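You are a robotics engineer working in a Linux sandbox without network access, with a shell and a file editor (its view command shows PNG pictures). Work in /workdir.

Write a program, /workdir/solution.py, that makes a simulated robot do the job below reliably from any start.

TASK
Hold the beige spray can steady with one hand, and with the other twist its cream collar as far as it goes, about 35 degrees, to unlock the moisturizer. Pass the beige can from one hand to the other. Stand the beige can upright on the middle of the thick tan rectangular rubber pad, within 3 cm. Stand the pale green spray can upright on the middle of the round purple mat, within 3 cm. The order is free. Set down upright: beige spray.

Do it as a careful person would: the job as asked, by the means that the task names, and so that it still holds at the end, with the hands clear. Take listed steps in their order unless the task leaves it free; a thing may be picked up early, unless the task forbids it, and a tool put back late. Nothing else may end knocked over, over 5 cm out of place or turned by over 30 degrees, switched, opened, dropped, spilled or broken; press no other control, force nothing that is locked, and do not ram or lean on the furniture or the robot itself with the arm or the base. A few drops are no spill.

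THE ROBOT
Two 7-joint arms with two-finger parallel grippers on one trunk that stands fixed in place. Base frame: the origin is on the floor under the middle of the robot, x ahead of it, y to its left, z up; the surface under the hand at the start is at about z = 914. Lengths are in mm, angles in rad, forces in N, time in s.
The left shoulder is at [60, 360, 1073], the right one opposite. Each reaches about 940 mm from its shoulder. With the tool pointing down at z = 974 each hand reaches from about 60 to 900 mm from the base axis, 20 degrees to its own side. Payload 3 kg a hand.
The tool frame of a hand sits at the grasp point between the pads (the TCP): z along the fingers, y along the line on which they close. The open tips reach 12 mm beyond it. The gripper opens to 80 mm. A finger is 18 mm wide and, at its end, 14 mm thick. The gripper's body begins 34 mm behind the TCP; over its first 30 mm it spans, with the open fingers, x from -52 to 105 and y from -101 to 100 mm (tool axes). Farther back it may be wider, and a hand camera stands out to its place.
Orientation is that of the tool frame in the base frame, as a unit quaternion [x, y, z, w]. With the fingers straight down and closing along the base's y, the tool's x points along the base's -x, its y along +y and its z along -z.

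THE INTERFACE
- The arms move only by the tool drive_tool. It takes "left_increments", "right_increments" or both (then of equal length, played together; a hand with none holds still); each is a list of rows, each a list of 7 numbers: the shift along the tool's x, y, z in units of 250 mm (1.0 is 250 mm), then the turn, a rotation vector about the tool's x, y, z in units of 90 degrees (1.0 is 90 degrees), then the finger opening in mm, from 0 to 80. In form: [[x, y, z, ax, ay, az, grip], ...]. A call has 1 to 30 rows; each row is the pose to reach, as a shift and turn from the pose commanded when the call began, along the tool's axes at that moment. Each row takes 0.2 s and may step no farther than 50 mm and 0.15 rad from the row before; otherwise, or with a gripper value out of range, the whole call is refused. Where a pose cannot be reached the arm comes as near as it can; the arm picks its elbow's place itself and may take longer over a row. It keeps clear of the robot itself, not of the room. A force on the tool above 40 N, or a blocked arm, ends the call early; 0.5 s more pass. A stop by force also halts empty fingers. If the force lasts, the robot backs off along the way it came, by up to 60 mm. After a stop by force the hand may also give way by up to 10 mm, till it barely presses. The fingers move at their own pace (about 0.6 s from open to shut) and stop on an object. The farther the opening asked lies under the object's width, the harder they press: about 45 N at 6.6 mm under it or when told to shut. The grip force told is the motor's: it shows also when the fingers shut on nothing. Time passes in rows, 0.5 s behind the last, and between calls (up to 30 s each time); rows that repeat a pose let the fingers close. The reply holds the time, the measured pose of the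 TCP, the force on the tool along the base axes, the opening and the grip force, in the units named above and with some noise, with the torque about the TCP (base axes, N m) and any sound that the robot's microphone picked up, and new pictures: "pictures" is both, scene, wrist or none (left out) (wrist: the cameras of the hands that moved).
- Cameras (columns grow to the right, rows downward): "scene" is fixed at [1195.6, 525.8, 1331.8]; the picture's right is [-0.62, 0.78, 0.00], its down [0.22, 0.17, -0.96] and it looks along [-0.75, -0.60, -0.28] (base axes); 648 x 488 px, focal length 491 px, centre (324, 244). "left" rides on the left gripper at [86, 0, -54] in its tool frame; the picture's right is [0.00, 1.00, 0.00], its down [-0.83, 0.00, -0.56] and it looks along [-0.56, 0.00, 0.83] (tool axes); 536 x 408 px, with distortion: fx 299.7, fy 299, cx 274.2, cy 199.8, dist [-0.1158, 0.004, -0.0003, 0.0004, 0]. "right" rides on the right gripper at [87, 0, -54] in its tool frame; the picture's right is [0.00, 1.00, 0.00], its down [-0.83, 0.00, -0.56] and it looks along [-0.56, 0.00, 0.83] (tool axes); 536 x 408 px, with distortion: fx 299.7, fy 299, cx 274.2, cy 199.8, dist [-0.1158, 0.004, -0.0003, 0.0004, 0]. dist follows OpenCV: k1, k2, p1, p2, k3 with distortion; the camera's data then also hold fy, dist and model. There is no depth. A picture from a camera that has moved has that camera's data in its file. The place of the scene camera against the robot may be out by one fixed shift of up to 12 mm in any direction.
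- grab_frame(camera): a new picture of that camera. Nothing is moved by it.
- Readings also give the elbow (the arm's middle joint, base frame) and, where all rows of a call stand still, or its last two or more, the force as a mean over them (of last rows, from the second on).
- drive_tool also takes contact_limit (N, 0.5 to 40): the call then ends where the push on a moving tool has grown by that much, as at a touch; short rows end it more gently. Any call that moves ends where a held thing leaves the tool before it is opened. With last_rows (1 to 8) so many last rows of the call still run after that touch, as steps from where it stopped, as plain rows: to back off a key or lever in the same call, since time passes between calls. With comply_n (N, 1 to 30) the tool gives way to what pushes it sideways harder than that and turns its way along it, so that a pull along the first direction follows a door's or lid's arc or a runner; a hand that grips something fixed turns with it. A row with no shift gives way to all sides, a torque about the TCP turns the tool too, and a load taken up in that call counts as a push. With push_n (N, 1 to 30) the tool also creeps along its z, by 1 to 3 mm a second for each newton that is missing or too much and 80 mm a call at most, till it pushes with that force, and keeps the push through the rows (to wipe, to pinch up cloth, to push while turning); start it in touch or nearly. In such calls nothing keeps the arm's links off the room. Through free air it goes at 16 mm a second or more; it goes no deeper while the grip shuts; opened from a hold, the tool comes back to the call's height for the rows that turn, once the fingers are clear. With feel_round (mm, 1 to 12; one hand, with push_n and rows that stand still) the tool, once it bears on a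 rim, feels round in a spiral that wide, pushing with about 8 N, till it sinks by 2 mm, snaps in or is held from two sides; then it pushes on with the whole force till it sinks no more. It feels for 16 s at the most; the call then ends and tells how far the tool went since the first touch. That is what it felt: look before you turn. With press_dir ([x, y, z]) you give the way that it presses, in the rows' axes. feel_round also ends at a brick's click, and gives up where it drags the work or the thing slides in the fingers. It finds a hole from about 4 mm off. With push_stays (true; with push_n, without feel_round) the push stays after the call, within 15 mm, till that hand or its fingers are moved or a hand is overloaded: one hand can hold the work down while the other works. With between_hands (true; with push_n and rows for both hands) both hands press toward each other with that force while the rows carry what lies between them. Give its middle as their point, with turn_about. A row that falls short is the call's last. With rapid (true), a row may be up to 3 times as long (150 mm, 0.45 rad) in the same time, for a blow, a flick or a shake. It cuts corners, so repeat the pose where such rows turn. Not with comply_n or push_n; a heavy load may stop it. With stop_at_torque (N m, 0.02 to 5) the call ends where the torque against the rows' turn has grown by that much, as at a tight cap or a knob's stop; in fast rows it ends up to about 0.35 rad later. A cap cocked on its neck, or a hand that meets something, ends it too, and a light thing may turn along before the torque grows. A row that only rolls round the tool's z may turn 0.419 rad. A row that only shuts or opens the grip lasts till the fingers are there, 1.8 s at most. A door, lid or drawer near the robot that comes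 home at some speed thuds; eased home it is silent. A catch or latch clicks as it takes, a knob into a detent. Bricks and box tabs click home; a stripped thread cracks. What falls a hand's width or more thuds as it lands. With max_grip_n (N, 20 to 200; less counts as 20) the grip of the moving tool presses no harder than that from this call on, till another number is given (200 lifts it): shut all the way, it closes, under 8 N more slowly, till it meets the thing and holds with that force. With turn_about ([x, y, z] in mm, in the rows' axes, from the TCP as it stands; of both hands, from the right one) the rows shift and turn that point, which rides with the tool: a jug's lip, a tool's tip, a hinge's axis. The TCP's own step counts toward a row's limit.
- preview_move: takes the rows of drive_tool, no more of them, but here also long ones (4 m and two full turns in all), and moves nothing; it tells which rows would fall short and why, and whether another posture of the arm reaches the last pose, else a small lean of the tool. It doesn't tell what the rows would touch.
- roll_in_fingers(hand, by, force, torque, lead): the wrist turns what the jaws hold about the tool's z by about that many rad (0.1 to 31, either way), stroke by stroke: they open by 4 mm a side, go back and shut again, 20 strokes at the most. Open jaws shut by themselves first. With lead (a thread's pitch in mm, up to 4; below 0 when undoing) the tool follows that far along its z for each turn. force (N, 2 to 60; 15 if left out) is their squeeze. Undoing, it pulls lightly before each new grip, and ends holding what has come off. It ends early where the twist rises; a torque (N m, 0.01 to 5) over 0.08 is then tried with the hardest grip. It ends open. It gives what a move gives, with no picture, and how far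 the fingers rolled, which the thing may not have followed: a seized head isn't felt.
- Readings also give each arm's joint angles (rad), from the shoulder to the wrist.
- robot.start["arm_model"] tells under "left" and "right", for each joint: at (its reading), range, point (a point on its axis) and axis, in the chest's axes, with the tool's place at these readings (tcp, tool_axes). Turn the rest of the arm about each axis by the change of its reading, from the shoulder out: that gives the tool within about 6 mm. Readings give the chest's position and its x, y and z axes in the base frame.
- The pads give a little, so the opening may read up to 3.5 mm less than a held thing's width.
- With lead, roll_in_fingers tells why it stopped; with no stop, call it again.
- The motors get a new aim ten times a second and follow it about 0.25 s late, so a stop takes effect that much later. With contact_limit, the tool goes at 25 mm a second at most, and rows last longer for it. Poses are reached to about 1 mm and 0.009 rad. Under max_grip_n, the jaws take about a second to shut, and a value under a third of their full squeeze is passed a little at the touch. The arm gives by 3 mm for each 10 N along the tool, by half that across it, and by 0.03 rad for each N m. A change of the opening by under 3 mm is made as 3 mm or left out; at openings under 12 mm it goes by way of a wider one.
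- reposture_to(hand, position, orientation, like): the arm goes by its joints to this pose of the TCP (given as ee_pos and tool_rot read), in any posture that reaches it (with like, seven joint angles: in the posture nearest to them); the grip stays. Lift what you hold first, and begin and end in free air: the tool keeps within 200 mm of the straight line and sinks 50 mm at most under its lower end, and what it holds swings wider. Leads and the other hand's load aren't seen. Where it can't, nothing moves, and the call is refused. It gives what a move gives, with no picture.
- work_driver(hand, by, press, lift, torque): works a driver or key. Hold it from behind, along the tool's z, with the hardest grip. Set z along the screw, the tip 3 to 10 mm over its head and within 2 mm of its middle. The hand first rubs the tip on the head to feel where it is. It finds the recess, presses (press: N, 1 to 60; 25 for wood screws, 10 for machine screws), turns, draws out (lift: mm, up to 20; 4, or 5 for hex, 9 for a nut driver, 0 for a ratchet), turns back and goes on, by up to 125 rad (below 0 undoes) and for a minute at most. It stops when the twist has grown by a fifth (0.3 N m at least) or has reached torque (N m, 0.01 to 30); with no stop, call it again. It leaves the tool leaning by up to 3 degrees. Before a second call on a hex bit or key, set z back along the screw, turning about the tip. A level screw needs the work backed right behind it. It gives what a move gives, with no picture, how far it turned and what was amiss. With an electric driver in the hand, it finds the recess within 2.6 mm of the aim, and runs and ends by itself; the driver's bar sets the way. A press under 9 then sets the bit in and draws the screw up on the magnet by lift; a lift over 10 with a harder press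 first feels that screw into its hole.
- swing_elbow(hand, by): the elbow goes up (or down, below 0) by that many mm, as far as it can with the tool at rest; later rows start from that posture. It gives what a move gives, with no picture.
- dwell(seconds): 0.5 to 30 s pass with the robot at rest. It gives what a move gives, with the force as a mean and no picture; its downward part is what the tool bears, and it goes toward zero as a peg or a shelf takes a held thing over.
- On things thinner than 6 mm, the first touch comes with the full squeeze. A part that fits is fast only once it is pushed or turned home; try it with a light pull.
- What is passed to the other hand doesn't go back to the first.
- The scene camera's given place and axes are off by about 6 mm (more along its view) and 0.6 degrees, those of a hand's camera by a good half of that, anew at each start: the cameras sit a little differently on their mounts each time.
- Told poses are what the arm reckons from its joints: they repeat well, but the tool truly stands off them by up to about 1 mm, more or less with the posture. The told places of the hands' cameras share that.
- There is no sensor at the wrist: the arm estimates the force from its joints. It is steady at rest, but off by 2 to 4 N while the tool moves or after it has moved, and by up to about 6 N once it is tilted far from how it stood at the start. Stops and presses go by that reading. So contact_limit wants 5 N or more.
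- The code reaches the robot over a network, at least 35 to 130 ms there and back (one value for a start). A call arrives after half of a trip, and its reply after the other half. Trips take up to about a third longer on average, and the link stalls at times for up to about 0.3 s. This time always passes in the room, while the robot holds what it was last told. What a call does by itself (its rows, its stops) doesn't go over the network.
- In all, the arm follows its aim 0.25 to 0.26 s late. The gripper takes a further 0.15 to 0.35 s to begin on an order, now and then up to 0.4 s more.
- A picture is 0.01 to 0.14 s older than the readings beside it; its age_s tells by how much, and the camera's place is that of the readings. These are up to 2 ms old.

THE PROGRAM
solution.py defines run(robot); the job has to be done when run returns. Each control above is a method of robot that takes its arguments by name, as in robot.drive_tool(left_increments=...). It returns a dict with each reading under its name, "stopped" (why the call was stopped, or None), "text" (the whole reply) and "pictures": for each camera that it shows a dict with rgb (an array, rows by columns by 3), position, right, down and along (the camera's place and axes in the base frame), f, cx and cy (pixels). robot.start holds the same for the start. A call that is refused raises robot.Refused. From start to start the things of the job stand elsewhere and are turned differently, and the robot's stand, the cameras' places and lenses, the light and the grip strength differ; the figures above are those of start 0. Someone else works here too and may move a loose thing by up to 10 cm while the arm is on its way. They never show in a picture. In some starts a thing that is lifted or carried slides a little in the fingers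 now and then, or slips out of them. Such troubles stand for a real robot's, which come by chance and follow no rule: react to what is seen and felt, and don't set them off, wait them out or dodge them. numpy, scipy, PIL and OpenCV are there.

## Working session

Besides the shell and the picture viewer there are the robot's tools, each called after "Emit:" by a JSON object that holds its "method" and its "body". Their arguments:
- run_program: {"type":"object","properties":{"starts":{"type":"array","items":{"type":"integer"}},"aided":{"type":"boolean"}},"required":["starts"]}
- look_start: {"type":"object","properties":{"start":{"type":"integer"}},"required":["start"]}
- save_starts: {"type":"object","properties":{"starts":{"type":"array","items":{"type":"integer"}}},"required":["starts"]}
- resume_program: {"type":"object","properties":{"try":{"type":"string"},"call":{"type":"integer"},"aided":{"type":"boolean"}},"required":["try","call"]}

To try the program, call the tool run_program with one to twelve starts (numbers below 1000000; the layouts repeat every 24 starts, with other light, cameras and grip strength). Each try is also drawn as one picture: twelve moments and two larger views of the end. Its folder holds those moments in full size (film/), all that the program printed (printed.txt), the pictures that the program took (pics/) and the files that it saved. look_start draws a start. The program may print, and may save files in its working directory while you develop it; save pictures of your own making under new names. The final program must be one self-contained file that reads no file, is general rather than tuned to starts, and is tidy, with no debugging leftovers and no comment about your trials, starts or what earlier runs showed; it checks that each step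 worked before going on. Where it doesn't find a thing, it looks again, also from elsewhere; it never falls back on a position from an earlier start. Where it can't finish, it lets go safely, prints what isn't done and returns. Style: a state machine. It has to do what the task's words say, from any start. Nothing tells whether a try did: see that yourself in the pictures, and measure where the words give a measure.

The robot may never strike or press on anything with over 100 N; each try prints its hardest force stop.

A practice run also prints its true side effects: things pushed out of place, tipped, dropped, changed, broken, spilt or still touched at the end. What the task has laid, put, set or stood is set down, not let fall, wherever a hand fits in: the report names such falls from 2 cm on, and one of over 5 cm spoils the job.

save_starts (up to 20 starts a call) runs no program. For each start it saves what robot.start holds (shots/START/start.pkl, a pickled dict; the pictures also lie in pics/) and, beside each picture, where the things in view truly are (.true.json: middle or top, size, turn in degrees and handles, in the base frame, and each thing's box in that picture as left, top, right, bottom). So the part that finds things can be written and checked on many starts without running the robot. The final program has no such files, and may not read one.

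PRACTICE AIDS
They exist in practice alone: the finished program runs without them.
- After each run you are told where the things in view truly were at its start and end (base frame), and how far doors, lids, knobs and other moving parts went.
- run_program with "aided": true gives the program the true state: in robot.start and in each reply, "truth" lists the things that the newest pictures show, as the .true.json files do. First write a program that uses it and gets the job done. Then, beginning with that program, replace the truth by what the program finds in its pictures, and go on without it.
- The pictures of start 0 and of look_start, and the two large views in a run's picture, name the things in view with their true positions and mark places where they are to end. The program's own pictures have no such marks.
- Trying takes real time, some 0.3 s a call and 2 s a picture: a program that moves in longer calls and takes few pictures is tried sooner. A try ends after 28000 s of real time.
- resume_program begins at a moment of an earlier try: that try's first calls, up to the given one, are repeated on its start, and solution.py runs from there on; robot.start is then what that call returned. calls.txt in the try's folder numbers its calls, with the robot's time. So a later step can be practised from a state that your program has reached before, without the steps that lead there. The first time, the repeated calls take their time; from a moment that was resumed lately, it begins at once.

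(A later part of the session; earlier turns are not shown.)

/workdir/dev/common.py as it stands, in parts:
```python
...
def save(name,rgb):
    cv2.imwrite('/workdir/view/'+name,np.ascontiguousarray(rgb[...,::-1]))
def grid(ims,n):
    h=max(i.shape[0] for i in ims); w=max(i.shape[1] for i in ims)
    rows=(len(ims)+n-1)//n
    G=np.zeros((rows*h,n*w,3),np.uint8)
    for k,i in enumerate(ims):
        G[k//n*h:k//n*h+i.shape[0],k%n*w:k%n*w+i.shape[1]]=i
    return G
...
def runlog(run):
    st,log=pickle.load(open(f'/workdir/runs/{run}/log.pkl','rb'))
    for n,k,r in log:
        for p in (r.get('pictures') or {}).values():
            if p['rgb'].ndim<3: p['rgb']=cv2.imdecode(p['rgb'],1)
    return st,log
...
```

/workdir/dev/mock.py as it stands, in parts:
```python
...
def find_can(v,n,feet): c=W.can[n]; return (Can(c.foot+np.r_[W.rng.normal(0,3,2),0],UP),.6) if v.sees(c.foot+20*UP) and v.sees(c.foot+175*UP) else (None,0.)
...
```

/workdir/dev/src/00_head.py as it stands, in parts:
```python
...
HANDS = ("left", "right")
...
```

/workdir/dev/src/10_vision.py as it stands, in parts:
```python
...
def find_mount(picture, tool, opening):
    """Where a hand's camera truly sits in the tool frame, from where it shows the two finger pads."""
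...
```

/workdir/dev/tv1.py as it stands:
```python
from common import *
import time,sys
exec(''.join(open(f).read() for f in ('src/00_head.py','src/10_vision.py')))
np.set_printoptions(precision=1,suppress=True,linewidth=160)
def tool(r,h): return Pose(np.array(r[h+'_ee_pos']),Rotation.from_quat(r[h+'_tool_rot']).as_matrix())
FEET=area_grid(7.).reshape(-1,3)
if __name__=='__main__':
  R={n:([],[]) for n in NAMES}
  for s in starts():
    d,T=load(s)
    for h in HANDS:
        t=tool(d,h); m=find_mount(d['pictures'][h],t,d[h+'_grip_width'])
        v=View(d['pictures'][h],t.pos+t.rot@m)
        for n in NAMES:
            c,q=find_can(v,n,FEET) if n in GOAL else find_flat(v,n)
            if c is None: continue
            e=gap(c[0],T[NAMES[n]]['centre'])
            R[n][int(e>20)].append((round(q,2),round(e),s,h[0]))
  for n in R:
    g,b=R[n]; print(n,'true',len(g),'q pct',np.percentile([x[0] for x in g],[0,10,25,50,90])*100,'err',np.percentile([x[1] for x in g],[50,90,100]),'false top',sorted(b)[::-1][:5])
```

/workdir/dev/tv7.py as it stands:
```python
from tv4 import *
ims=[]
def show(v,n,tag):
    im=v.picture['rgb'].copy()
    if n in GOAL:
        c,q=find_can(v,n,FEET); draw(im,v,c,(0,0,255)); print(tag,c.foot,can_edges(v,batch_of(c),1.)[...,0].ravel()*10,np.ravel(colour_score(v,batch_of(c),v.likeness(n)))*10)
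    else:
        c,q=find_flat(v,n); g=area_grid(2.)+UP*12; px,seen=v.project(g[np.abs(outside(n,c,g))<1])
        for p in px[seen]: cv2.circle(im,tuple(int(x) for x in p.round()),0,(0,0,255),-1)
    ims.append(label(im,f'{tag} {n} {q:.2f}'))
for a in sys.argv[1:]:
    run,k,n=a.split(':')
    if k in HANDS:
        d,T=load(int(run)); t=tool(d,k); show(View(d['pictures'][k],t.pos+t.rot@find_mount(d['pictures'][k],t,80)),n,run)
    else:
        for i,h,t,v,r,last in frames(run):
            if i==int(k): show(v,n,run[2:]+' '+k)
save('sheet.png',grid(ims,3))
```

Emit:
{"method": "run_program", "body": {"starts": [112,113,114,115,116,117,118,119,120,121,122,123]}}

```text
start 112: the program ran to its end; ended at 174 s after 123 calls; force stops 0; side effects: none; picture: runs/007_start112/film.png
truly, at the start (base frame, mm): moisturizer spray middle [450.0, -297.0, 1009.0], turned -12.0 degrees; spray collar middle [450.0, -297.0, 1111.0], turned to 0.0 degrees (shut 0.0, open 35.0); silicone swatch pad middle [400.0, -10.0, 920.0], turned -24.0 degrees; aloe moisturizer spray middle [544.0, 127.0, 1009.0], turned -83.0 degrees; silicone trivet middle [653.0, 286.0, 918.0], turned 145.0 degrees; spray button middle [450.0, -297.0, 1126.0], slid to -0.0 (shut 0.0, open 4.0); aloe spray button middle [544.0, 127.0, 1126.0], slid to -0.0 (shut 0.0, open 4.0); aloe spray collar middle [544.0, 127.0, 1111.0], turned to 0.0 degrees (shut 0.0, open 35.0)
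truly, at the end (base frame, mm): moisturizer spray middle [403.0, -10.0, 1021.0], turned -12.0 degrees; spray collar middle [403.0, -10.0, 1123.0], turned to 35.0 degrees (shut 0.0, open 35.0); silicone swatch pad middle [400.0, -10.0, 920.0], turned -24.0 degrees; aloe moisturizer spray middle [657.0, 286.0, 1018.0], turned -64.0 degrees; silicone trivet middle [653.0, 286.0, 918.0], turned 145.0 degrees; spray button middle [403.0, -10.0, 1138.0], slid to -0.0 (shut 0.0, open 4.0); aloe spray button middle [657.0, 286.0, 1135.0], slid to -0.0 (shut 0.0, open 4.0); aloe spray collar middle [657.0, 286.0, 1120.0], turned to 0.0 degrees (shut 0.0, open 35.0)
truly, parts that move: spray collar turns from 0 (shut) to 35 (open) degrees: 0 at the start, 0 to 35 on the way, 35 at the end; spray button slides from 0 (shut) to 4 (open) mm: -0 at the start, -0 to -0 on the way, -0 at the end; aloe spray button slides from 0 (shut) to 4 (open) mm: -0 at the start, -0 to -0 on the way, -0 at the end; aloe spray collar turns from 0 (shut) to 35 (open) degrees: 0 at the start, 0 to 0 on the way, 0 at the end; peninsula drawer slides from 0 (shut) to 390 (open) mm: 0 at the start, 0 to 0 on the way, 0 at the end
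Done: beige can 4 mm from the middle of the pad, green can 6 mm from the middle of the mat

start 113: the program ran to its end; ended at 157 s after 105 calls; force stops 0; side effects: none; picture: runs/007_start113/film.png
truly, at the start (base frame, mm): moisturizer spray middle [485.0, -126.0, 1009.0], turned -67.0 degrees; spray collar middle [485.0, -126.0, 1111.0], turned to 0.0 degrees (shut 0.0, open 35.0); silicone swatch pad middle [381.0, -22.0, 920.0], turned -52.0 degrees; aloe moisturizer spray middle [785.0, 219.0, 1009.0], turned 126.0 degrees; silicone trivet middle [837.0, 377.0, 918.0], turned -9.0 degrees; spray button middle [485.0, -126.0, 1126.0], slid to -0.0 (shut 0.0, open 4.0)
truly, at the end (base frame, mm): moisturizer spray middle [381.0, -21.0, 1021.0], turned -71.0 degrees; spray collar middle [381.0, -21.0, 1123.0], turned to 35.0 degrees (shut 0.0, open 35.0); silicone swatch pad middle [381.0, -22.0, 920.0], turned -52.0 degrees; aloe moisturizer spray middle [833.0, 380.0, 1018.0], turned 139.0 degrees; silicone trivet middle [837.0, 377.0, 918.0], turned -9.0 degrees; spray button middle [381.0, -21.0, 1138.0], slid to -0.0 (shut 0.0, open 4.0)
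truly, parts that move: spray collar turns from 0 (shut) to 35 (open) degrees: 0 at the start, 0 to 35 on the way, 35 at the end; spray button slides from 0 (shut) to 4 (open) mm: -0 at the start, -0 to -0 on the way, -0 at the end; aloe spray collar turns from 0 (shut) to 35 (open) degrees: 0 at the start, 0 to 0 on the way, 0 at the end; aloe spray button slides from 0 (shut) to 4 (open) mm: -0 at the start, -0 to -0 on the way, -0 at the end; peninsula drawer slides from 0 (shut) to 390 (open) mm: 0 at the start, 0 to 0 on the way, 0 at the end
Done: beige can 5 mm from the middle of the pad, green can 4 mm from the middle of the mat

start 114: the program ran to its end; ended at 174 s after 131 calls; force stops 0; side effects: none; picture: runs/007_start114/film.png
truly, at the start (base frame, mm): moisturizer spray middle [554.0, -185.0, 1009.0], turned -33.0 degrees; spray collar middle [554.0, -185.0, 1111.0], turned to 0.0 degrees (shut 0.0, open 35.0); silicone swatch pad middle [414.0, -76.0, 920.0], turned -32.0 degrees; aloe moisturizer spray middle [651.0, -65.0, 1009.0], turned 48.0 degrees; silicone trivet middle [791.0, 312.0, 918.0], turned 16.0 degrees; spray button middle [554.0, -185.0, 1126.0], slid to -0.0 (shut 0.0, open 4.0); aloe spray button middle [651.0, -65.0, 1126.0], slid to -0.0 (shut 0.0, open 4.0)
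truly, at the end (base frame, mm): moisturizer spray middle [419.0, -75.0, 1021.0], turned -28.0 degrees; spray collar middle [419.0, -75.0, 1123.0], turned to 35.0 degrees (shut 0.0, open 35.0); silicone swatch pad middle [414.0, -76.0, 920.0], turned -32.0 degrees; aloe moisturizer spray middle [795.0, 319.0, 1018.0], turned 81.0 degrees; silicone trivet middle [791.0, 312.0, 918.0], turned 16.0 degrees; spray button middle [419.0, -75.0, 1138.0], slid to -0.0 (shut 0.0, open 4.0); aloe spray button middle [795.0, 319.0, 1135.0], slid to -0.0 (shut 0.0, open 4.0); aloe spray collar middle [795.0, 319.0, 1120.0], turned to 0.0 degrees (shut 0.0, open 35.0)
truly, parts that move: spray collar turns from 0 (shut) to 35 (open) degrees: 0 at the start, 0 to 35 on the way, 35 at the end; spray button slides from 0 (shut) to 4 (open) mm: -0 at the start, -0 to -0 on the way, -0 at the end; aloe spray button slides from 0 (shut) to 4 (open) mm: -0 at the start, -0 to -0 on the way, -0 at the end; aloe spray collar turns from 0 (shut) to 35 (open) degrees: 0 at the start, 0 to 0 on the way, 0 at the end; peninsula drawer slides from 0 (shut) to 390 (open) mm: 0 at the start, 0 to 0 on the way, 0 at the end
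Done: beige can 5 mm from the middle of the pad, green can 6 mm from the middle of the mat

start 115: the program ran to its end; ended at 173 s after 120 calls; force stops 0; side effects: none; picture: runs/007_start115/film.png
truly, at the start (base frame, mm): moisturizer spray middle [414.0, -268.0, 1009.0], turned 91.0 degrees; spray collar middle [414.0, -268.0, 1111.0], turned to 0.0 degrees (shut 0.0, open 35.0); silicone swatch pad middle [337.0, -91.0, 920.0], turned 99.0 degrees; aloe moisturizer spray middle [598.0, 25.0, 1009.0], turned 28.0 degrees; silicone trivet middle [677.0, 275.0, 918.0], turned 79.0 degrees; spray button middle [414.0, -268.0, 1126.0], slid to -0.0 (shut 0.0, open 4.0); aloe spray button middle [598.0, 25.0, 1126.0], slid to -0.0 (shut 0.0, open 4.0); aloe spray collar middle [598.0, 25.0, 1111.0], turned to 0.0 degrees (shut 0.0, open 35.0)
truly, at the end (base frame, mm): moisturizer spray middle [338.0, -94.0, 1021.0], turned 87.0 degrees; spray collar middle [338.0, -94.0, 1123.0], turned to 35.0 degrees (shut 0.0, open 35.0); silicone swatch pad middle [337.0, -91.0, 920.0], turned 99.0 degrees; aloe moisturizer spray middle [672.0, 278.0, 1018.0], turned 53.0 degrees; silicone trivet middle [677.0, 275.0, 918.0], turned 79.0 degrees; spray button middle [338.0, -94.0, 1138.0], slid to -0.0 (shut 0.0, open 4.0); aloe spray button middle [672.0, 278.0, 1135.0], slid to -0.0 (shut 0.0, open 4.0); aloe spray collar middle [672.0, 278.0, 1120.0], turned to 0.0 degrees (shut 0.0, open 35.0)
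truly, parts that move: spray collar turns from 0 (shut) to 35 (open) degrees: 0 at the start, 0 to 35 on the way, 35 at the end; spray button slides from 0 (shut) to 4 (open) mm: -0 at the start, -0 to -0 on the way, -0 at the end; aloe spray button slides from 0 (shut) to 4 (open) mm: -0 at the start, -0 to -0 on the way, -0 at the end; aloe spray collar turns from 0 (shut) to 35 (open) degrees: 0 at the start, 0 to 0 on the way, 0 at the end; peninsula drawer slides from 0 (shut) to 390 (open) mm: 0 at the start, 0 to 0 on the way, 0 at the end
Done: beige can 3 mm from the middle of the pad, green can 5 mm from the middle of the mat

start 116: the program ran to its end; ended at 181 s after 137 calls; force stops 0; side effects: none; picture: runs/007_start116/film.png
truly, at the start (base frame, mm): moisturizer spray middle [445.0, -291.0, 1009.0], turned -117.0 degrees; spray collar middle [445.0, -291.0, 1111.0], turned to 0.0 degrees (shut 0.0, open 35.0); silicone swatch pad middle [494.0, 51.0, 920.0], turned -146.0 degrees; aloe moisturizer spray middle [566.0, 185.0, 1009.0], turned 176.0 degrees; silicone trivet middle [870.0, 329.0, 918.0], turned -111.0 degrees; spray button middle [445.0, -291.0, 1126.0], slid to -0.0 (shut 0.0, open 4.0); aloe spray button middle [566.0, 185.0, 1126.0], slid to -0.0 (shut 0.0, open 4.0); aloe spray collar middle [566.0, 185.0, 1111.0], turned to 0.0 degrees (shut 0.0, open 35.0)
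truly, at the end (base frame, mm): moisturizer spray middle [490.0, 51.0, 1021.0], turned -132.0 degrees; spray collar middle [490.0, 51.0, 1123.0], turned to 35.0 degrees (shut 0.0, open 35.0); silicone swatch pad middle [494.0, 51.0, 920.0], turned -146.0 degrees; aloe moisturizer spray middle [870.0, 333.0, 1018.0], turned -155.0 degrees; silicone trivet middle [870.0, 329.0, 918.0], turned -111.0 degrees; spray button middle [490.0, 51.0, 1138.0], slid to -0.0 (shut 0.0, open 4.0)
truly, parts that move: spray collar turns from 0 (shut) to 35 (open) degrees: 0 at the start, 0 to 35 on the way, 35 at the end; spray button slides from 0 (shut) to 4 (open) mm: -0 at the start, -0 to -0 on the way, -0 at the end; aloe spray button slides from 0 (shut) to 4 (open) mm: -0 at the start, -0 to -0 on the way, -0 at the end; aloe spray collar turns from 0 (shut) to 35 (open) degrees: 0 at the start, 0 to 0 on the way, 0 at the end; peninsula drawer slides from 0 (shut) to 390 (open) mm: 0 at the start, 0 to 0 on the way, 0 at the end; dishwasher start button slides from 0 (shut) to 2 (open) mm: -0 at the start, -0 to -0 on the way, -0 at the end
Note slid to 104 green left c46
Done: beige can 3 mm from the middle of the pad, green can 4 mm from the middle of the mat

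start 117: the program ran to its end; ended at 246 s after 154 calls; force stops 0; side effects: none; picture: runs/007_start117/film.png
truly, at the start (base frame, mm): moisturizer spray middle [494.0, -125.0, 1009.0], turned -53.0 degrees; spray collar middle [494.0, -125.0, 1111.0], turned to 0.0 degrees (shut 0.0, open 35.0); silicone swatch pad middle [503.0, 104.0, 920.0], turned 153.0 degrees; aloe moisturizer spray middle [702.0, 371.0, 1009.0], turned -72.0 degrees; silicone trivet middle [897.0, 381.0, 918.0], turned -173.0 degrees; spray button middle [494.0, -125.0, 1126.0], slid to -0.0 (shut 0.0, open 4.0); aloe spray button middle [702.0, 371.0, 1126.0], slid to -0.0 (shut 0.0, open 4.0); aloe spray collar middle [702.0, 371.0, 1111.0], turned to 0.0 degrees (shut 0.0, open 35.0)
truly, at the end (base frame, mm): moisturizer spray middle [502.0, 99.0, 1021.0], turned -53.0 degrees; spray collar middle [502.0, 99.0, 1123.0], turned to 35.0 degrees (shut 0.0, open 35.0); silicone swatch pad middle [503.0, 104.0, 920.0], turned 153.0 degrees; aloe moisturizer spray middle [902.0, 378.0, 1018.0], turned -41.0 degrees; silicone trivet middle [897.0, 381.0, 918.0], turned -173.0 degrees; spray button middle [502.0, 99.0, 1138.0], slid to -0.0 (shut 0.0, open 4.0)
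truly, parts that move: spray collar turns from 0 (shut) to 35 (open) degrees: 0 at the start, 0 to 35 on the way, 35 at the end; spray button slides from 0 (shut) to 4 (open) mm: -0 at the start, -0 to -0 on the way, -0 at the end; aloe spray button slides from 0 (shut) to 4 (open) mm: -0 at the start, -0 to -0 on the way, -0 at the end; aloe spray collar turns from 0 (shut) to 35 (open) degrees: 0 at the start, 0 to 0 on the way, 0 at the end; peninsula drawer slides from 0 (shut) to 390 (open) mm: 0 at the start, 0 to 0 on the way, 0 at the end
Trouble in CLOSE_IN: the beige can is not where it was seen
Trouble in CLOSE_IN: the beige can is not where it was seen
Trouble in CLOSE_IN: the beige can is not where it was seen
Trouble in CLOSE_IN: the beige can is not where it was seen
Trouble in CLOSE_IN: the beige can is not where it was seen
Not done: the beige can is not known to stand on the middle of the pad

start 118: the program ran to its end; ended at 159 s after 113 calls; force stops 0; side effects: none; picture: runs/007_start118/film.png
truly, at the start (base frame, mm): moisturizer spray middle [368.0, -60.0, 1009.0], turned -8.0 degrees; spray collar middle [368.0, -60.0, 1111.0], turned to 0.0 degrees (shut 0.0, open 35.0); silicone swatch pad middle [578.0, 25.0, 920.0], turned -68.0 degrees; aloe moisturizer spray middle [724.0, 260.0, 1009.0], turned 149.0 degrees; silicone trivet middle [841.0, 192.0, 918.0], turned -19.0 degrees; spray button middle [368.0, -60.0, 1126.0], slid to -0.0 (shut 0.0, open 4.0); aloe spray button middle [724.0, 260.0, 1126.0], slid to -0.0 (shut 0.0, open 4.0); aloe spray collar middle [724.0, 260.0, 1111.0], turned to 0.0 degrees (shut 0.0, open 35.0)
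truly, at the end (base frame, mm): moisturizer spray middle [580.0, 23.0, 1021.0], turned -42.0 degrees; spray collar middle [580.0, 23.0, 1123.0], turned to 35.0 degrees (shut 0.0, open 35.0); silicone swatch pad middle [578.0, 25.0, 920.0], turned -68.0 degrees; aloe moisturizer spray middle [844.0, 190.0, 1018.0], turned 164.0 degrees; silicone trivet middle [842.0, 192.0, 918.0], turned -19.0 degrees; spray button middle [580.0, 23.0, 1138.0], slid to -0.0 (shut 0.0, open 4.0)
truly, parts that move: spray collar turns from 0 (shut) to 35 (open) degrees: 0 at the start, 0 to 35 on the way, 35 at the end; spray button slides from 0 (shut) to 4 (open) mm: -0 at the start, -0 to -0 on the way, -0 at the end; aloe spray button slides from 0 (shut) to 4 (open) mm: -0 at the start, -0 to -0 on the way, -0 at the end; aloe spray collar turns from 0 (shut) to 35 (open) degrees: 0 at the start, 0 to 0 on the way, 0 at the end; dishwasher start button slides from 0 (shut) to 2 (open) mm: -0 at the start, -0 to -0 on the way, -0 at the end; peninsula drawer slides from 0 (shut) to 390 (open) mm: 0 at the start, 0 to 0 on the way, 0 at the end
Note slid to 105 green left c26
Done: beige can 4 mm from the middle of the pad, green can 3 mm from the middle of the mat

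start 119: the program ran to its end; ended at 168 s after 119 calls; force stops 0; side effects: none; picture: runs/007_start119/film.png
truly, at the start (base frame, mm): moisturizer spray middle [477.0, -226.0, 1009.0], turned -120.0 degrees; spray collar middle [477.0, -226.0, 1111.0], turned to 0.0 degrees (shut 0.0, open 35.0); silicone swatch pad middle [348.0, -62.0, 920.0], turned 72.0 degrees; aloe moisturizer spray middle [590.0, 257.0, 1009.0], turned -79.0 degrees; silicone trivet middle [778.0, 336.0, 918.0], turned -130.0 degrees; aloe spray button middle [590.0, 257.0, 1126.0], slid to -0.0 (shut 0.0, open 4.0); aloe spray collar middle [590.0, 257.0, 1111.0], turned to 0.0 degrees (shut 0.0, open 35.0); spray button middle [477.0, -226.0, 1126.0], slid to -0.0 (shut 0.0, open 4.0)
truly, at the end (base frame, mm): moisturizer spray middle [347.0, -61.0, 1021.0], turned -121.0 degrees; spray collar middle [347.0, -61.0, 1123.0], turned to 35.0 degrees (shut 0.0, open 35.0); silicone swatch pad middle [348.0, -62.0, 920.0], turned 72.0 degrees; aloe moisturizer spray middle [774.0, 336.0, 1018.0], turned -54.0 degrees; silicone trivet middle [778.0, 336.0, 918.0], turned -130.0 degrees; spray button middle [347.0, -61.0, 1138.0], slid to -0.0 (shut 0.0, open 4.0); aloe spray button middle [774.0, 336.0, 1134.0], slid to -0.0 (shut 0.0, open 4.0); aloe spray collar middle [774.0, 336.0, 1120.0], turned to 0.0 degrees (shut 0.0, open 35.0)
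truly, parts that move: spray collar turns from 0 (shut) to 35 (open) degrees: 0 at the start, 0 to 35 on the way, 35 at the end; aloe spray button slides from 0 (shut) to 4 (open) mm: -0 at the start, -0 to -0 on the way, -0 at the end; aloe spray collar turns from 0 (shut) to 35 (open) degrees: 0 at the start, 0 to 0 on the way, 0 at the end; spray button slides from 0 (shut) to 4 (open) mm: -0 at the start, -0 to -0 on the way, -0 at the end; dishwasher start button slides from 0 (shut) to 2 (open) mm: -0 at the start, -0 to -0 on the way, -0 at the end; peninsula drawer slides from 0 (shut) to 390 (open) mm: 0 at the start, 0 to 0 on the way, 0 at the end
Done: beige can 3 mm from the middle of the pad, green can 3 mm from the middle of the mat

start 120: the program ran to its end; ended at 161 s after 116 calls; force stops 0; side effects: none; picture: runs/007_start120/film.png
truly, at the start (base frame, mm): moisturizer spray middle [413.0, -273.0, 1009.0], turned -36.0 degrees; spray collar middle [413.0, -273.0, 1111.0], turned to 0.0 degrees (shut 0.0, open 35.0); silicone swatch pad middle [361.0, -64.0, 920.0], turned 90.0 degrees; aloe moisturizer spray middle [741.0, 257.0, 1009.0], turned -155.0 degrees; silicone trivet middle [788.0, 108.0, 918.0], turned -147.0 degrees; spray button middle [413.0, -273.0, 1126.0], slid to -0.0 (shut 0.0, open 4.0)
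truly, at the end (base frame, mm): moisturizer spray middle [370.0, -58.0, 1021.0], turned -46.0 degrees; spray collar middle [370.0, -58.0, 1123.0], turned to 35.0 degrees (shut 0.0, open 35.0); silicone swatch pad middle [361.0, -64.0, 920.0], turned 90.0 degrees; aloe moisturizer spray middle [795.0, 116.0, 1018.0], turned -165.0 degrees; silicone trivet middle [788.0, 108.0, 918.0], turned -147.0 degrees; spray button middle [370.0, -58.0, 1138.0], slid to -0.0 (shut 0.0, open 4.0)
truly, parts that move: spray collar turns from 0 (shut) to 35 (open) degrees: 0 at the start, 0 to 35 on the way, 35 at the end; spray button slides from 0 (shut) to 4 (open) mm: -0 at the start, -0 to -0 on the way, -0 at the end; aloe spray collar turns from 0 (shut) to 35 (open) degrees: 0 at the start, 0 to 0 on the way, 0 at the end; aloe spray button slides from 0 (shut) to 4 (open) mm: -0 at the start, -0 to -0 on the way, -0 at the end; dishwasher start button slides from 0 (shut) to 2 (open) mm: -0 at the start, -0 to -0 on the way, -0 at the end; peninsula drawer slides from 0 (shut) to 390 (open) mm: 0 at the start, 0 to 0 on the way, 0 at the end
Done: beige can 11 mm from the middle of the pad, green can 10 mm from the middle of the mat

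start 121: the program ran to its end; ended at 173 s after 123 calls; force stops 0; side effects: none; picture: runs/007_start121/film.png
truly, at the start (base frame, mm): moisturizer spray middle [493.0, -320.0, 1009.0], turned -159.0 degrees; spray collar middle [493.0, -320.0, 1111.0], turned to 0.0 degrees (shut 0.0, open 35.0); silicone swatch pad middle [424.0, -82.0, 920.0], turned 90.0 degrees; aloe moisturizer spray middle [514.0, 67.0, 1009.0], turned 48.0 degrees; silicone trivet middle [755.0, 235.0, 918.0], turned 27.0 degrees; spray button middle [493.0, -320.0, 1126.0], slid to -0.0 (shut 0.0, open 4.0); aloe spray button middle [514.0, 67.0, 1126.0], slid to -0.0 (shut 0.0, open 4.0); aloe spray collar middle [514.0, 67.0, 1111.0], turned to 0.0 degrees (shut 0.0, open 35.0)
truly, at the end (base frame, mm): moisturizer spray middle [424.0, -83.0, 1021.0], turned -169.0 degrees; spray collar middle [424.0, -83.0, 1123.0], turned to 35.0 degrees (shut 0.0, open 35.0); silicone swatch pad middle [424.0, -82.0, 920.0], turned 90.0 degrees; aloe moisturizer spray middle [756.0, 233.0, 1018.0], turned 85.0 degrees; silicone trivet middle [755.0, 235.0, 918.0], turned 27.0 degrees; spray button middle [424.0, -83.0, 1138.0], slid to -0.0 (shut 0.0, open 4.0); aloe spray button middle [756.0, 233.0, 1134.0], slid to -0.0 (shut 0.0, open 4.0); aloe spray collar middle [756.0, 233.0, 1120.0], turned to 0.0 degrees (shut 0.0, open 35.0)
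truly, parts that move: spray collar turns from 0 (shut) to 35 (open) degrees: 0 at the start, 0 to 35 on the way, 35 at the end; spray button slides from 0 (shut) to 4 (open) mm: -0 at the start, -0 to -0 on the way, -0 at the end; aloe spray button slides from 0 (shut) to 4 (open) mm: -0 at the start, -0 to -0 on the way, -0 at the end; aloe spray collar turns from 0 (shut) to 35 (open) degrees: 0 at the start, 0 to 0 on the way, 0 at the end; peninsula drawer slides from 0 (shut) to 390 (open) mm: 0 at the start, 0 to 0 on the way, 0 at the end
Done: beige can 2 mm from the middle of the pad, green can 2 mm from the middle of the mat

start 122: the program ran to its end; ended at 187 s after 143 calls; force stops 0; side effects: none; picture: runs/007_start122/film.png
truly, at the start (base frame, mm): moisturizer spray middle [293.0, -107.0, 1009.0], turned 84.0 degrees; spray collar middle [293.0, -107.0, 1111.0], turned to 0.0 degrees (shut 0.0, open 35.0); silicone swatch pad middle [439.0, 13.0, 920.0], turned 135.0 degrees; aloe moisturizer spray middle [545.0, 117.0, 1009.0], turned 149.0 degrees; silicone trivet middle [735.0, 289.0, 918.0], turned 62.0 degrees; spray button middle [293.0, -107.0, 1126.0], slid to -0.0 (shut 0.0, open 4.0); aloe spray button middle [545.0, 117.0, 1126.0], slid to -0.0 (shut 0.0, open 4.0); aloe spray collar middle [545.0, 117.0, 1111.0], turned to 0.0 degrees (shut 0.0, open 35.0)
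truly, at the end (base frame, mm): moisturizer spray middle [436.0, 14.0, 1021.0], turned 45.0 degrees; spray collar middle [436.0, 14.0, 1123.0], turned to 35.0 degrees (shut 0.0, open 35.0); silicone swatch pad middle [439.0, 13.0, 920.0], turned 135.0 degrees; aloe moisturizer spray middle [737.0, 302.0, 1018.0], turned -179.0 degrees; silicone trivet middle [735.0, 289.0, 918.0], turned 62.0 degrees; spray button middle [436.0, 14.0, 1138.0], slid to -0.0 (shut 0.0, open 4.0); aloe spray button middle [736.0, 302.0, 1134.0], slid to -0.0 (shut 0.0, open 4.0); aloe spray collar middle [736.0, 302.0, 1120.0], turned to 0.0 degrees (shut 0.0, open 35.0)
truly, parts that move: spray collar turns from 0 (shut) to 35 (open) degrees: 0 at the start, 0 to 35 on the way, 35 at the end; spray button slides from 0 (shut) to 4 (open) mm: -0 at the start, -0 to -0 on the way, -0 at the end; aloe spray button slides from 0 (shut) to 4 (open) mm: -0 at the start, -0 to -0 on the way, -0 at the end; aloe spray collar turns from 0 (shut) to 35 (open) degrees: 0 at the start, 0 to 0 on the way, 0 at the end; peninsula drawer slides from 0 (shut) to 390 (open) mm: 0 at the start, 0 to 0 on the way, 0 at the end
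Note slid to 126 beige right c62
Done: beige can 2 mm from the middle of the pad, green can 13 mm from the middle of the mat

start 123: the program ran to its end; ended at 186 s after 151 calls; force stops 0; side effects: none; picture: runs/007_start123/film.png
truly, at the start (base frame, mm): moisturizer spray middle [467.0, -248.0, 1009.0], turned 101.0 degrees; spray collar middle [467.0, -248.0, 1111.0], turned to 0.0 degrees (shut 0.0, open 35.0); silicone swatch pad middle [486.0, 12.0, 920.0], turned -172.0 degrees; aloe moisturizer spray middle [682.0, 275.0, 1009.0], turned 79.0 degrees; silicone trivet middle [825.0, 457.0, 918.0], turned -32.0 degrees; spray button middle [467.0, -248.0, 1126.0], slid to -0.0 (shut 0.0, open 4.0); aloe spray button middle [682.0, 275.0, 1126.0], slid to -0.0 (shut 0.0, open 4.0); aloe spray collar middle [682.0, 275.0, 1111.0], turned to 0.0 degrees (shut 0.0, open 35.0)
truly, at the end (base frame, mm): moisturizer spray middle [487.0, 12.0, 1021.0], turned 94.0 degrees; spray collar middle [487.0, 12.0, 1123.0], turned to 35.0 degrees (shut 0.0, open 35.0); silicone swatch pad middle [486.0, 12.0, 920.0], turned -172.0 degrees; aloe moisturizer spray middle [823.0, 458.0, 1018.0], turned 98.0 degrees; silicone trivet middle [825.0, 457.0, 918.0], turned -32.0 degrees; spray button middle [487.0, 12.0, 1138.0], slid to -0.0 (shut 0.0, open 4.0)
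truly, parts that move: spray collar turns from 0 (shut) to 35 (open) degrees: 0 at the start, 0 to 35 on the way, 35 at the end; spray button slides from 0 (shut) to 4 (open) mm: -0 at the start, -0 to -0 on the way, -0 at the end; aloe spray button slides from 0 (shut) to 4 (open) mm: -0 at the start, -0 to -0 on the way, -0 at the end; aloe spray collar turns from 0 (shut) to 35 (open) degrees: 0 at the start, 0 to 0 on the way, 0 at the end; dishwasher start button slides from 0 (shut) to 2 (open) mm: -0 at the start, -0 to -0 on the way, -0 at the end; peninsula drawer slides from 0 (shut) to 390 (open) mm: 0 at the start, 0 to 0 on the way, 0 at the end
Note slid to 129 green left c16
Done: beige can 1 mm from the middle of the pad, green can 4 mm from the middle of the mat
```

```bash
cd /workdir/runs; grep -A32 "^SET_DOWN.*beige" 007_start117/trace.txt | cut -c1-170; echo; grep -E "pad 0|^AIM|^REL" 007_start120/trace.txt | cut -c1-170; echo;  grep -E "mat 0|^AIM|^REL" 007_start122/trace.txt | cut -c1-170
```

```text
SET_DOWN>RELEASE c119 t173 beige/left w51.2,80.0 h76.3 tilt0.5 z10
     see c127 pad 0.70 [504. 100. 926.]
RELEASE>CHOOSE c124 t178 beige/left w80.0,80.0 pad [504. 100.] mat [900. 382.] beige [503.  97.] green [903. 378.]
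CHOOSE>SURVEY c128 t178 beige/left w80.0,80.0
     see c129 pad 0.79 [501. 100. 926.]
     see c129 mat 0.63 [894. 376. 923.]
     see c129 beige 0.51 [501.  96. 926.]
     see c129 green 0.70 [897. 374. 924.]
     see c130 pad 0.75 [501. 100. 926.]
     see c130 mat 0.50 [900. 370. 923.]
     see c130 beige 0.44 [569. 159. 913.]
     see c130 green 0.61 [899. 364. 924.]
SURVEY>CHOOSE c128 t184 beige/left w80.0,80.0 pad [504. 100.] mat [900. 382.] beige [569. 159.] green [903. 378.]
CHOOSE>APPROACH c131 t184 beige/left w80.0,80.0
     see c131 pad 0.75 [501. 100. 926.]
     see c131 mat 0.50 [900. 370. 923.]
     see c131 beige 0.44 [569. 159. 913.]
     see c131 green 0.61 [899. 364. 924.]
APPROACH>CLOSE_IN c131 t194 beige/left w80.0,80.0 pad [504. 100.] mat [900. 382.] beige [569. 159.] green [903. 378.]
Trouble in CLOSE_IN: the beige can is not where it was seen
RECOVER>SURVEY c134 t194 beige/left w80.0,80.0
     see c135 pad 0.80 [501. 100. 926.]
     see c135 mat 0.64 [894. 376. 923.]
     see c135 beige 0.51 [500.  96. 926.]
     see c135 green 0.71 [896. 374. 924.]
     see c136 pad 0.75 [501. 100. 926.]
     see c136 mat 0.51 [900. 370. 923.]
     see c136 beige 0.43 [569. 160. 913.]
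     see c136 green 0.60 [900. 365. 924.]
SURVEY>CHOOSE c134 t199 beige/left w80.0,80.0 pad [504. 100.] mat [900. 382.] beige [569. 160.] green [903. 378.]
CHOOSE>APPROACH c137 t199 beige/left w80.0,80.0
     see c137 pad 0.75 [501. 100. 926.]
     see c137 mat 0.51 [900. 370. 923.]

     see c1 pad 0.18 [357. -65. 926.]
     see c2 pad 0.11 [363. -62. 926.]
     see c4 pad 0.90 [366. -62. 926.]
     see c6 pad 0.64 [363. -59. 926.]
AIM>SET_DOWN c33 t40 green/left w51.3,80.0 h100.3 tilt0.2 z43 pad [366. -62.] mat [795. 115.] beige [ 412. -270.] green [794. 115.]
RELEASE>CHOOSE c37 t51 green/left w80.0,80.0 pad [366. -62.] mat [789. 106.] beige [ 412. -270.] green [795. 114.]
     see c42 pad 0.87 [360. -62. 926.]
     see c104 pad 0.69 [363. -62. 926.]
AIM>SET_DOWN c104 t142 beige/left w51.2,80.0 h71.3 tilt1.4 z43 pad [366. -62.] mat [789. 106.] beige [364. -64.] green [795. 114.]
     see c113 pad 0.77 [360. -65. 926.]
RELEASE>CHOOSE c110 t154 beige/left w80.0,80.0 pad [360. -65.] mat [789. 106.] beige [370. -59.] green [795. 114.]
     see c115 pad 0.35 [357. -62. 926.]
     see c116 pad 0.76 [363. -59. 926.]

     see c1 mat 0.80 [729. 286. 923.]
     see c2 mat 0.63 [744. 292. 923.]
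     see c6 mat 0.82 [738. 298. 923.]
     see c41 mat 0.67 [738. 298. 923.]
AIM>SET_DOWN c41 t47 green/left w51.2,80.0 h100.3 tilt0.2 z43 pad [444.  16.] mat [738. 298.] beige [ 294. -105.] green [738. 298.]
     see c48 mat 0.67 [735. 289. 923.]
RELEASE>CHOOSE c45 t56 green/left w80.0,80.0 pad [444.  16.] mat [735. 289.] beige [ 294. -105.] green [738. 301.]
     see c50 mat 0.61 [726. 292. 923.]
AIM>SET_DOWN c63 t80 beige/right w80.0,51.2 h126.4 tilt0.8 z29 pad [435.  13.] mat [735. 289.] beige [ 290. -107.] green [738. 301.]
RELEASE>CHOOSE c67 t90 beige/right w80.0,80.0 pad [435.  13.] mat [735. 289.] beige [ 293. -108.] green [738. 301.]
     see c71 mat 0.62 [726. 292. 923.]
AIM>SET_DOWN c131 t167 beige/left w51.8,80.0 h68.8 tilt0.4 z43 pad [435.  13.] mat [735. 289.] beige [436.  14.] green [738. 301.]
RELEASE>CHOOSE c137 t180 beige/left w79.7,80.0 pad [438.  10.] mat [735. 289.] beige [437.  12.] green [738. 301.]
     see c142 mat 0.63 [732. 289. 923.]
     see c143 mat 0.64 [744. 298. 923.]
```

```bash
cd /workdir/dev; python - <<'E'
s=open('tv7.py').read()
s=s.replace("c,q=find_can(v,n,FEET);","c,q=find_can(v,n,FEET);")
s=s.replace("save('sheet.png',grid(ims,3))","save('sheet.png',grid(ims,min(3,len(ims))))")
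open('tv7.py','w').write(s)
E
python tv7.py 007_start117:130:beige 007_start117:129:beige 007_start122:6:mat
cat > tv9.py <<'E'
from tv1 import *
for s in (120,122,121,117,114,112):
    st,log=runlog(f'007_start{s}'); last=st; out={h:[] for h in HANDS}
    for h in HANDS: out[h].append(find_mount(st['pictures'][h],tool(st,h),80.))
    for n,k,r in log:
        if 'left_ee_pos' in r: last=r
        for h,p in (r.get('pictures') or {}).items():
            if last[h+'_grip_width']>79 and len(out[h])<6 and np.random.rand()<.4: out[h].append(find_mount(p,tool(last,h),last[h+'_grip_width']))
    for h in HANDS: print(s,h,'told',tool(st,h).rot.T@(st['pictures'][h]['position']-tool(st,h).pos),*out[h])
E
python tv9.py
```

```text
7_start117 130 [568.5 158.9 913.2] [ 4.4 10.   2.6 10.   0.2 10.   0.1 10. ] [8.  0.9]
7_start117 129 [505.5  90.5 915.1] [ 4.5 10.   4.4 10.   0.  10.   1.2 10. ] [6.9 1.2]
120 left told [ 86.1   0.2 -53.6] [ 82.8   3.6 -49.3] [ 82.8   3.6 -49.3] [ 82.8   3.5 -49.2] [ 82.8   3.5 -49.2]
120 right told [ 85.9  -1.3 -53.2] [ 92.8   2.5 -56.8] [ 92.8   2.5 -56.8] [ 92.7   2.4 -56.8] [ 92.7   2.7 -56.7] [ 92.8   2.5 -56.5] [ 92.8   2.5 -56.7]
122 left told [ 87.    0.5 -53.9] [ 88.6  -0.3 -53.6] [ 88.5  -0.4 -53.5] [ 88.5  -0.5 -53.6]
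122 right told [ 85.9   0.5 -53.1] [ 87.2  -0.7 -51.6] [ 87.2  -0.7 -51.6] [ 87.1  -0.7 -51.8] [ 87.1  -0.8 -51.5] [ 87.1  -0.9 -51.7] [ 87.1  -0.8 -51.6]
121 left told [ 87.    0.3 -53.5] [ 85.1   1.1 -50.6] [ 85.3   1.4 -50.5] [ 85.1   1.1 -50.8] [ 85.2   1.3 -50.6]
121 right told [ 86.9   1.2 -53.6] [ 87.8   3.  -58.9] [ 87.8   3.2 -59. ] [ 88.    2.9 -59. ] [ 88.1   2.9 -59. ] [ 88.1   2.9 -59. ]
117 left told [ 86.9   0.3 -53.8] [ 88.2  -3.9 -58.6] [ 88.2  -3.9 -58.6] [ 88.   -3.8 -58.6] [ 88.1  -3.8 -58.5] [ 88.2  -3.8 -58.5] [ 88.1  -3.7 -58.6]
117 right told [ 85.7   1.2 -53.4] [ 85.4   2.3 -45.2] [ 85.4   2.  -45.2] [ 85.5   2.2 -45.1] [ 85.5   2.2 -45.1] [ 85.4   2.3 -45.5] [ 85.5   2.1 -45.1]
114 left told [ 87.2   0.6 -53.5] [ 89.8  -1.1 -55.3] [ 89.9  -0.9 -55.1] [ 89.9  -0.9 -55.1] [ 90.   -1.1 -55. ] [ 89.8  -1.2 -55.3]
114 right told [ 86.5   1.2 -53.4] [ 85.8   0.8 -51.6] [ 85.7   0.8 -51.7] [ 85.8   0.7 -51.7] [ 85.9   0.7 -51.6]
112 left told [ 86.2   0.4 -53.4] [ 86.1  -1.  -50.1] [ 86.1  -0.9 -50.1] [ 86.1  -1.  -50. ] [ 86.   -0.9 -50.2]
112 right told [ 85.8  -0.8 -53.3] [ 86.3  -0.  -52.5] [ 86.4  -0.  -52.5] [ 86.4   0.1 -52.4] [ 86.3   0.  -52.5] [ 86.3  -0.  -52.6] [ 86.4  -0.1 -52.5]
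```

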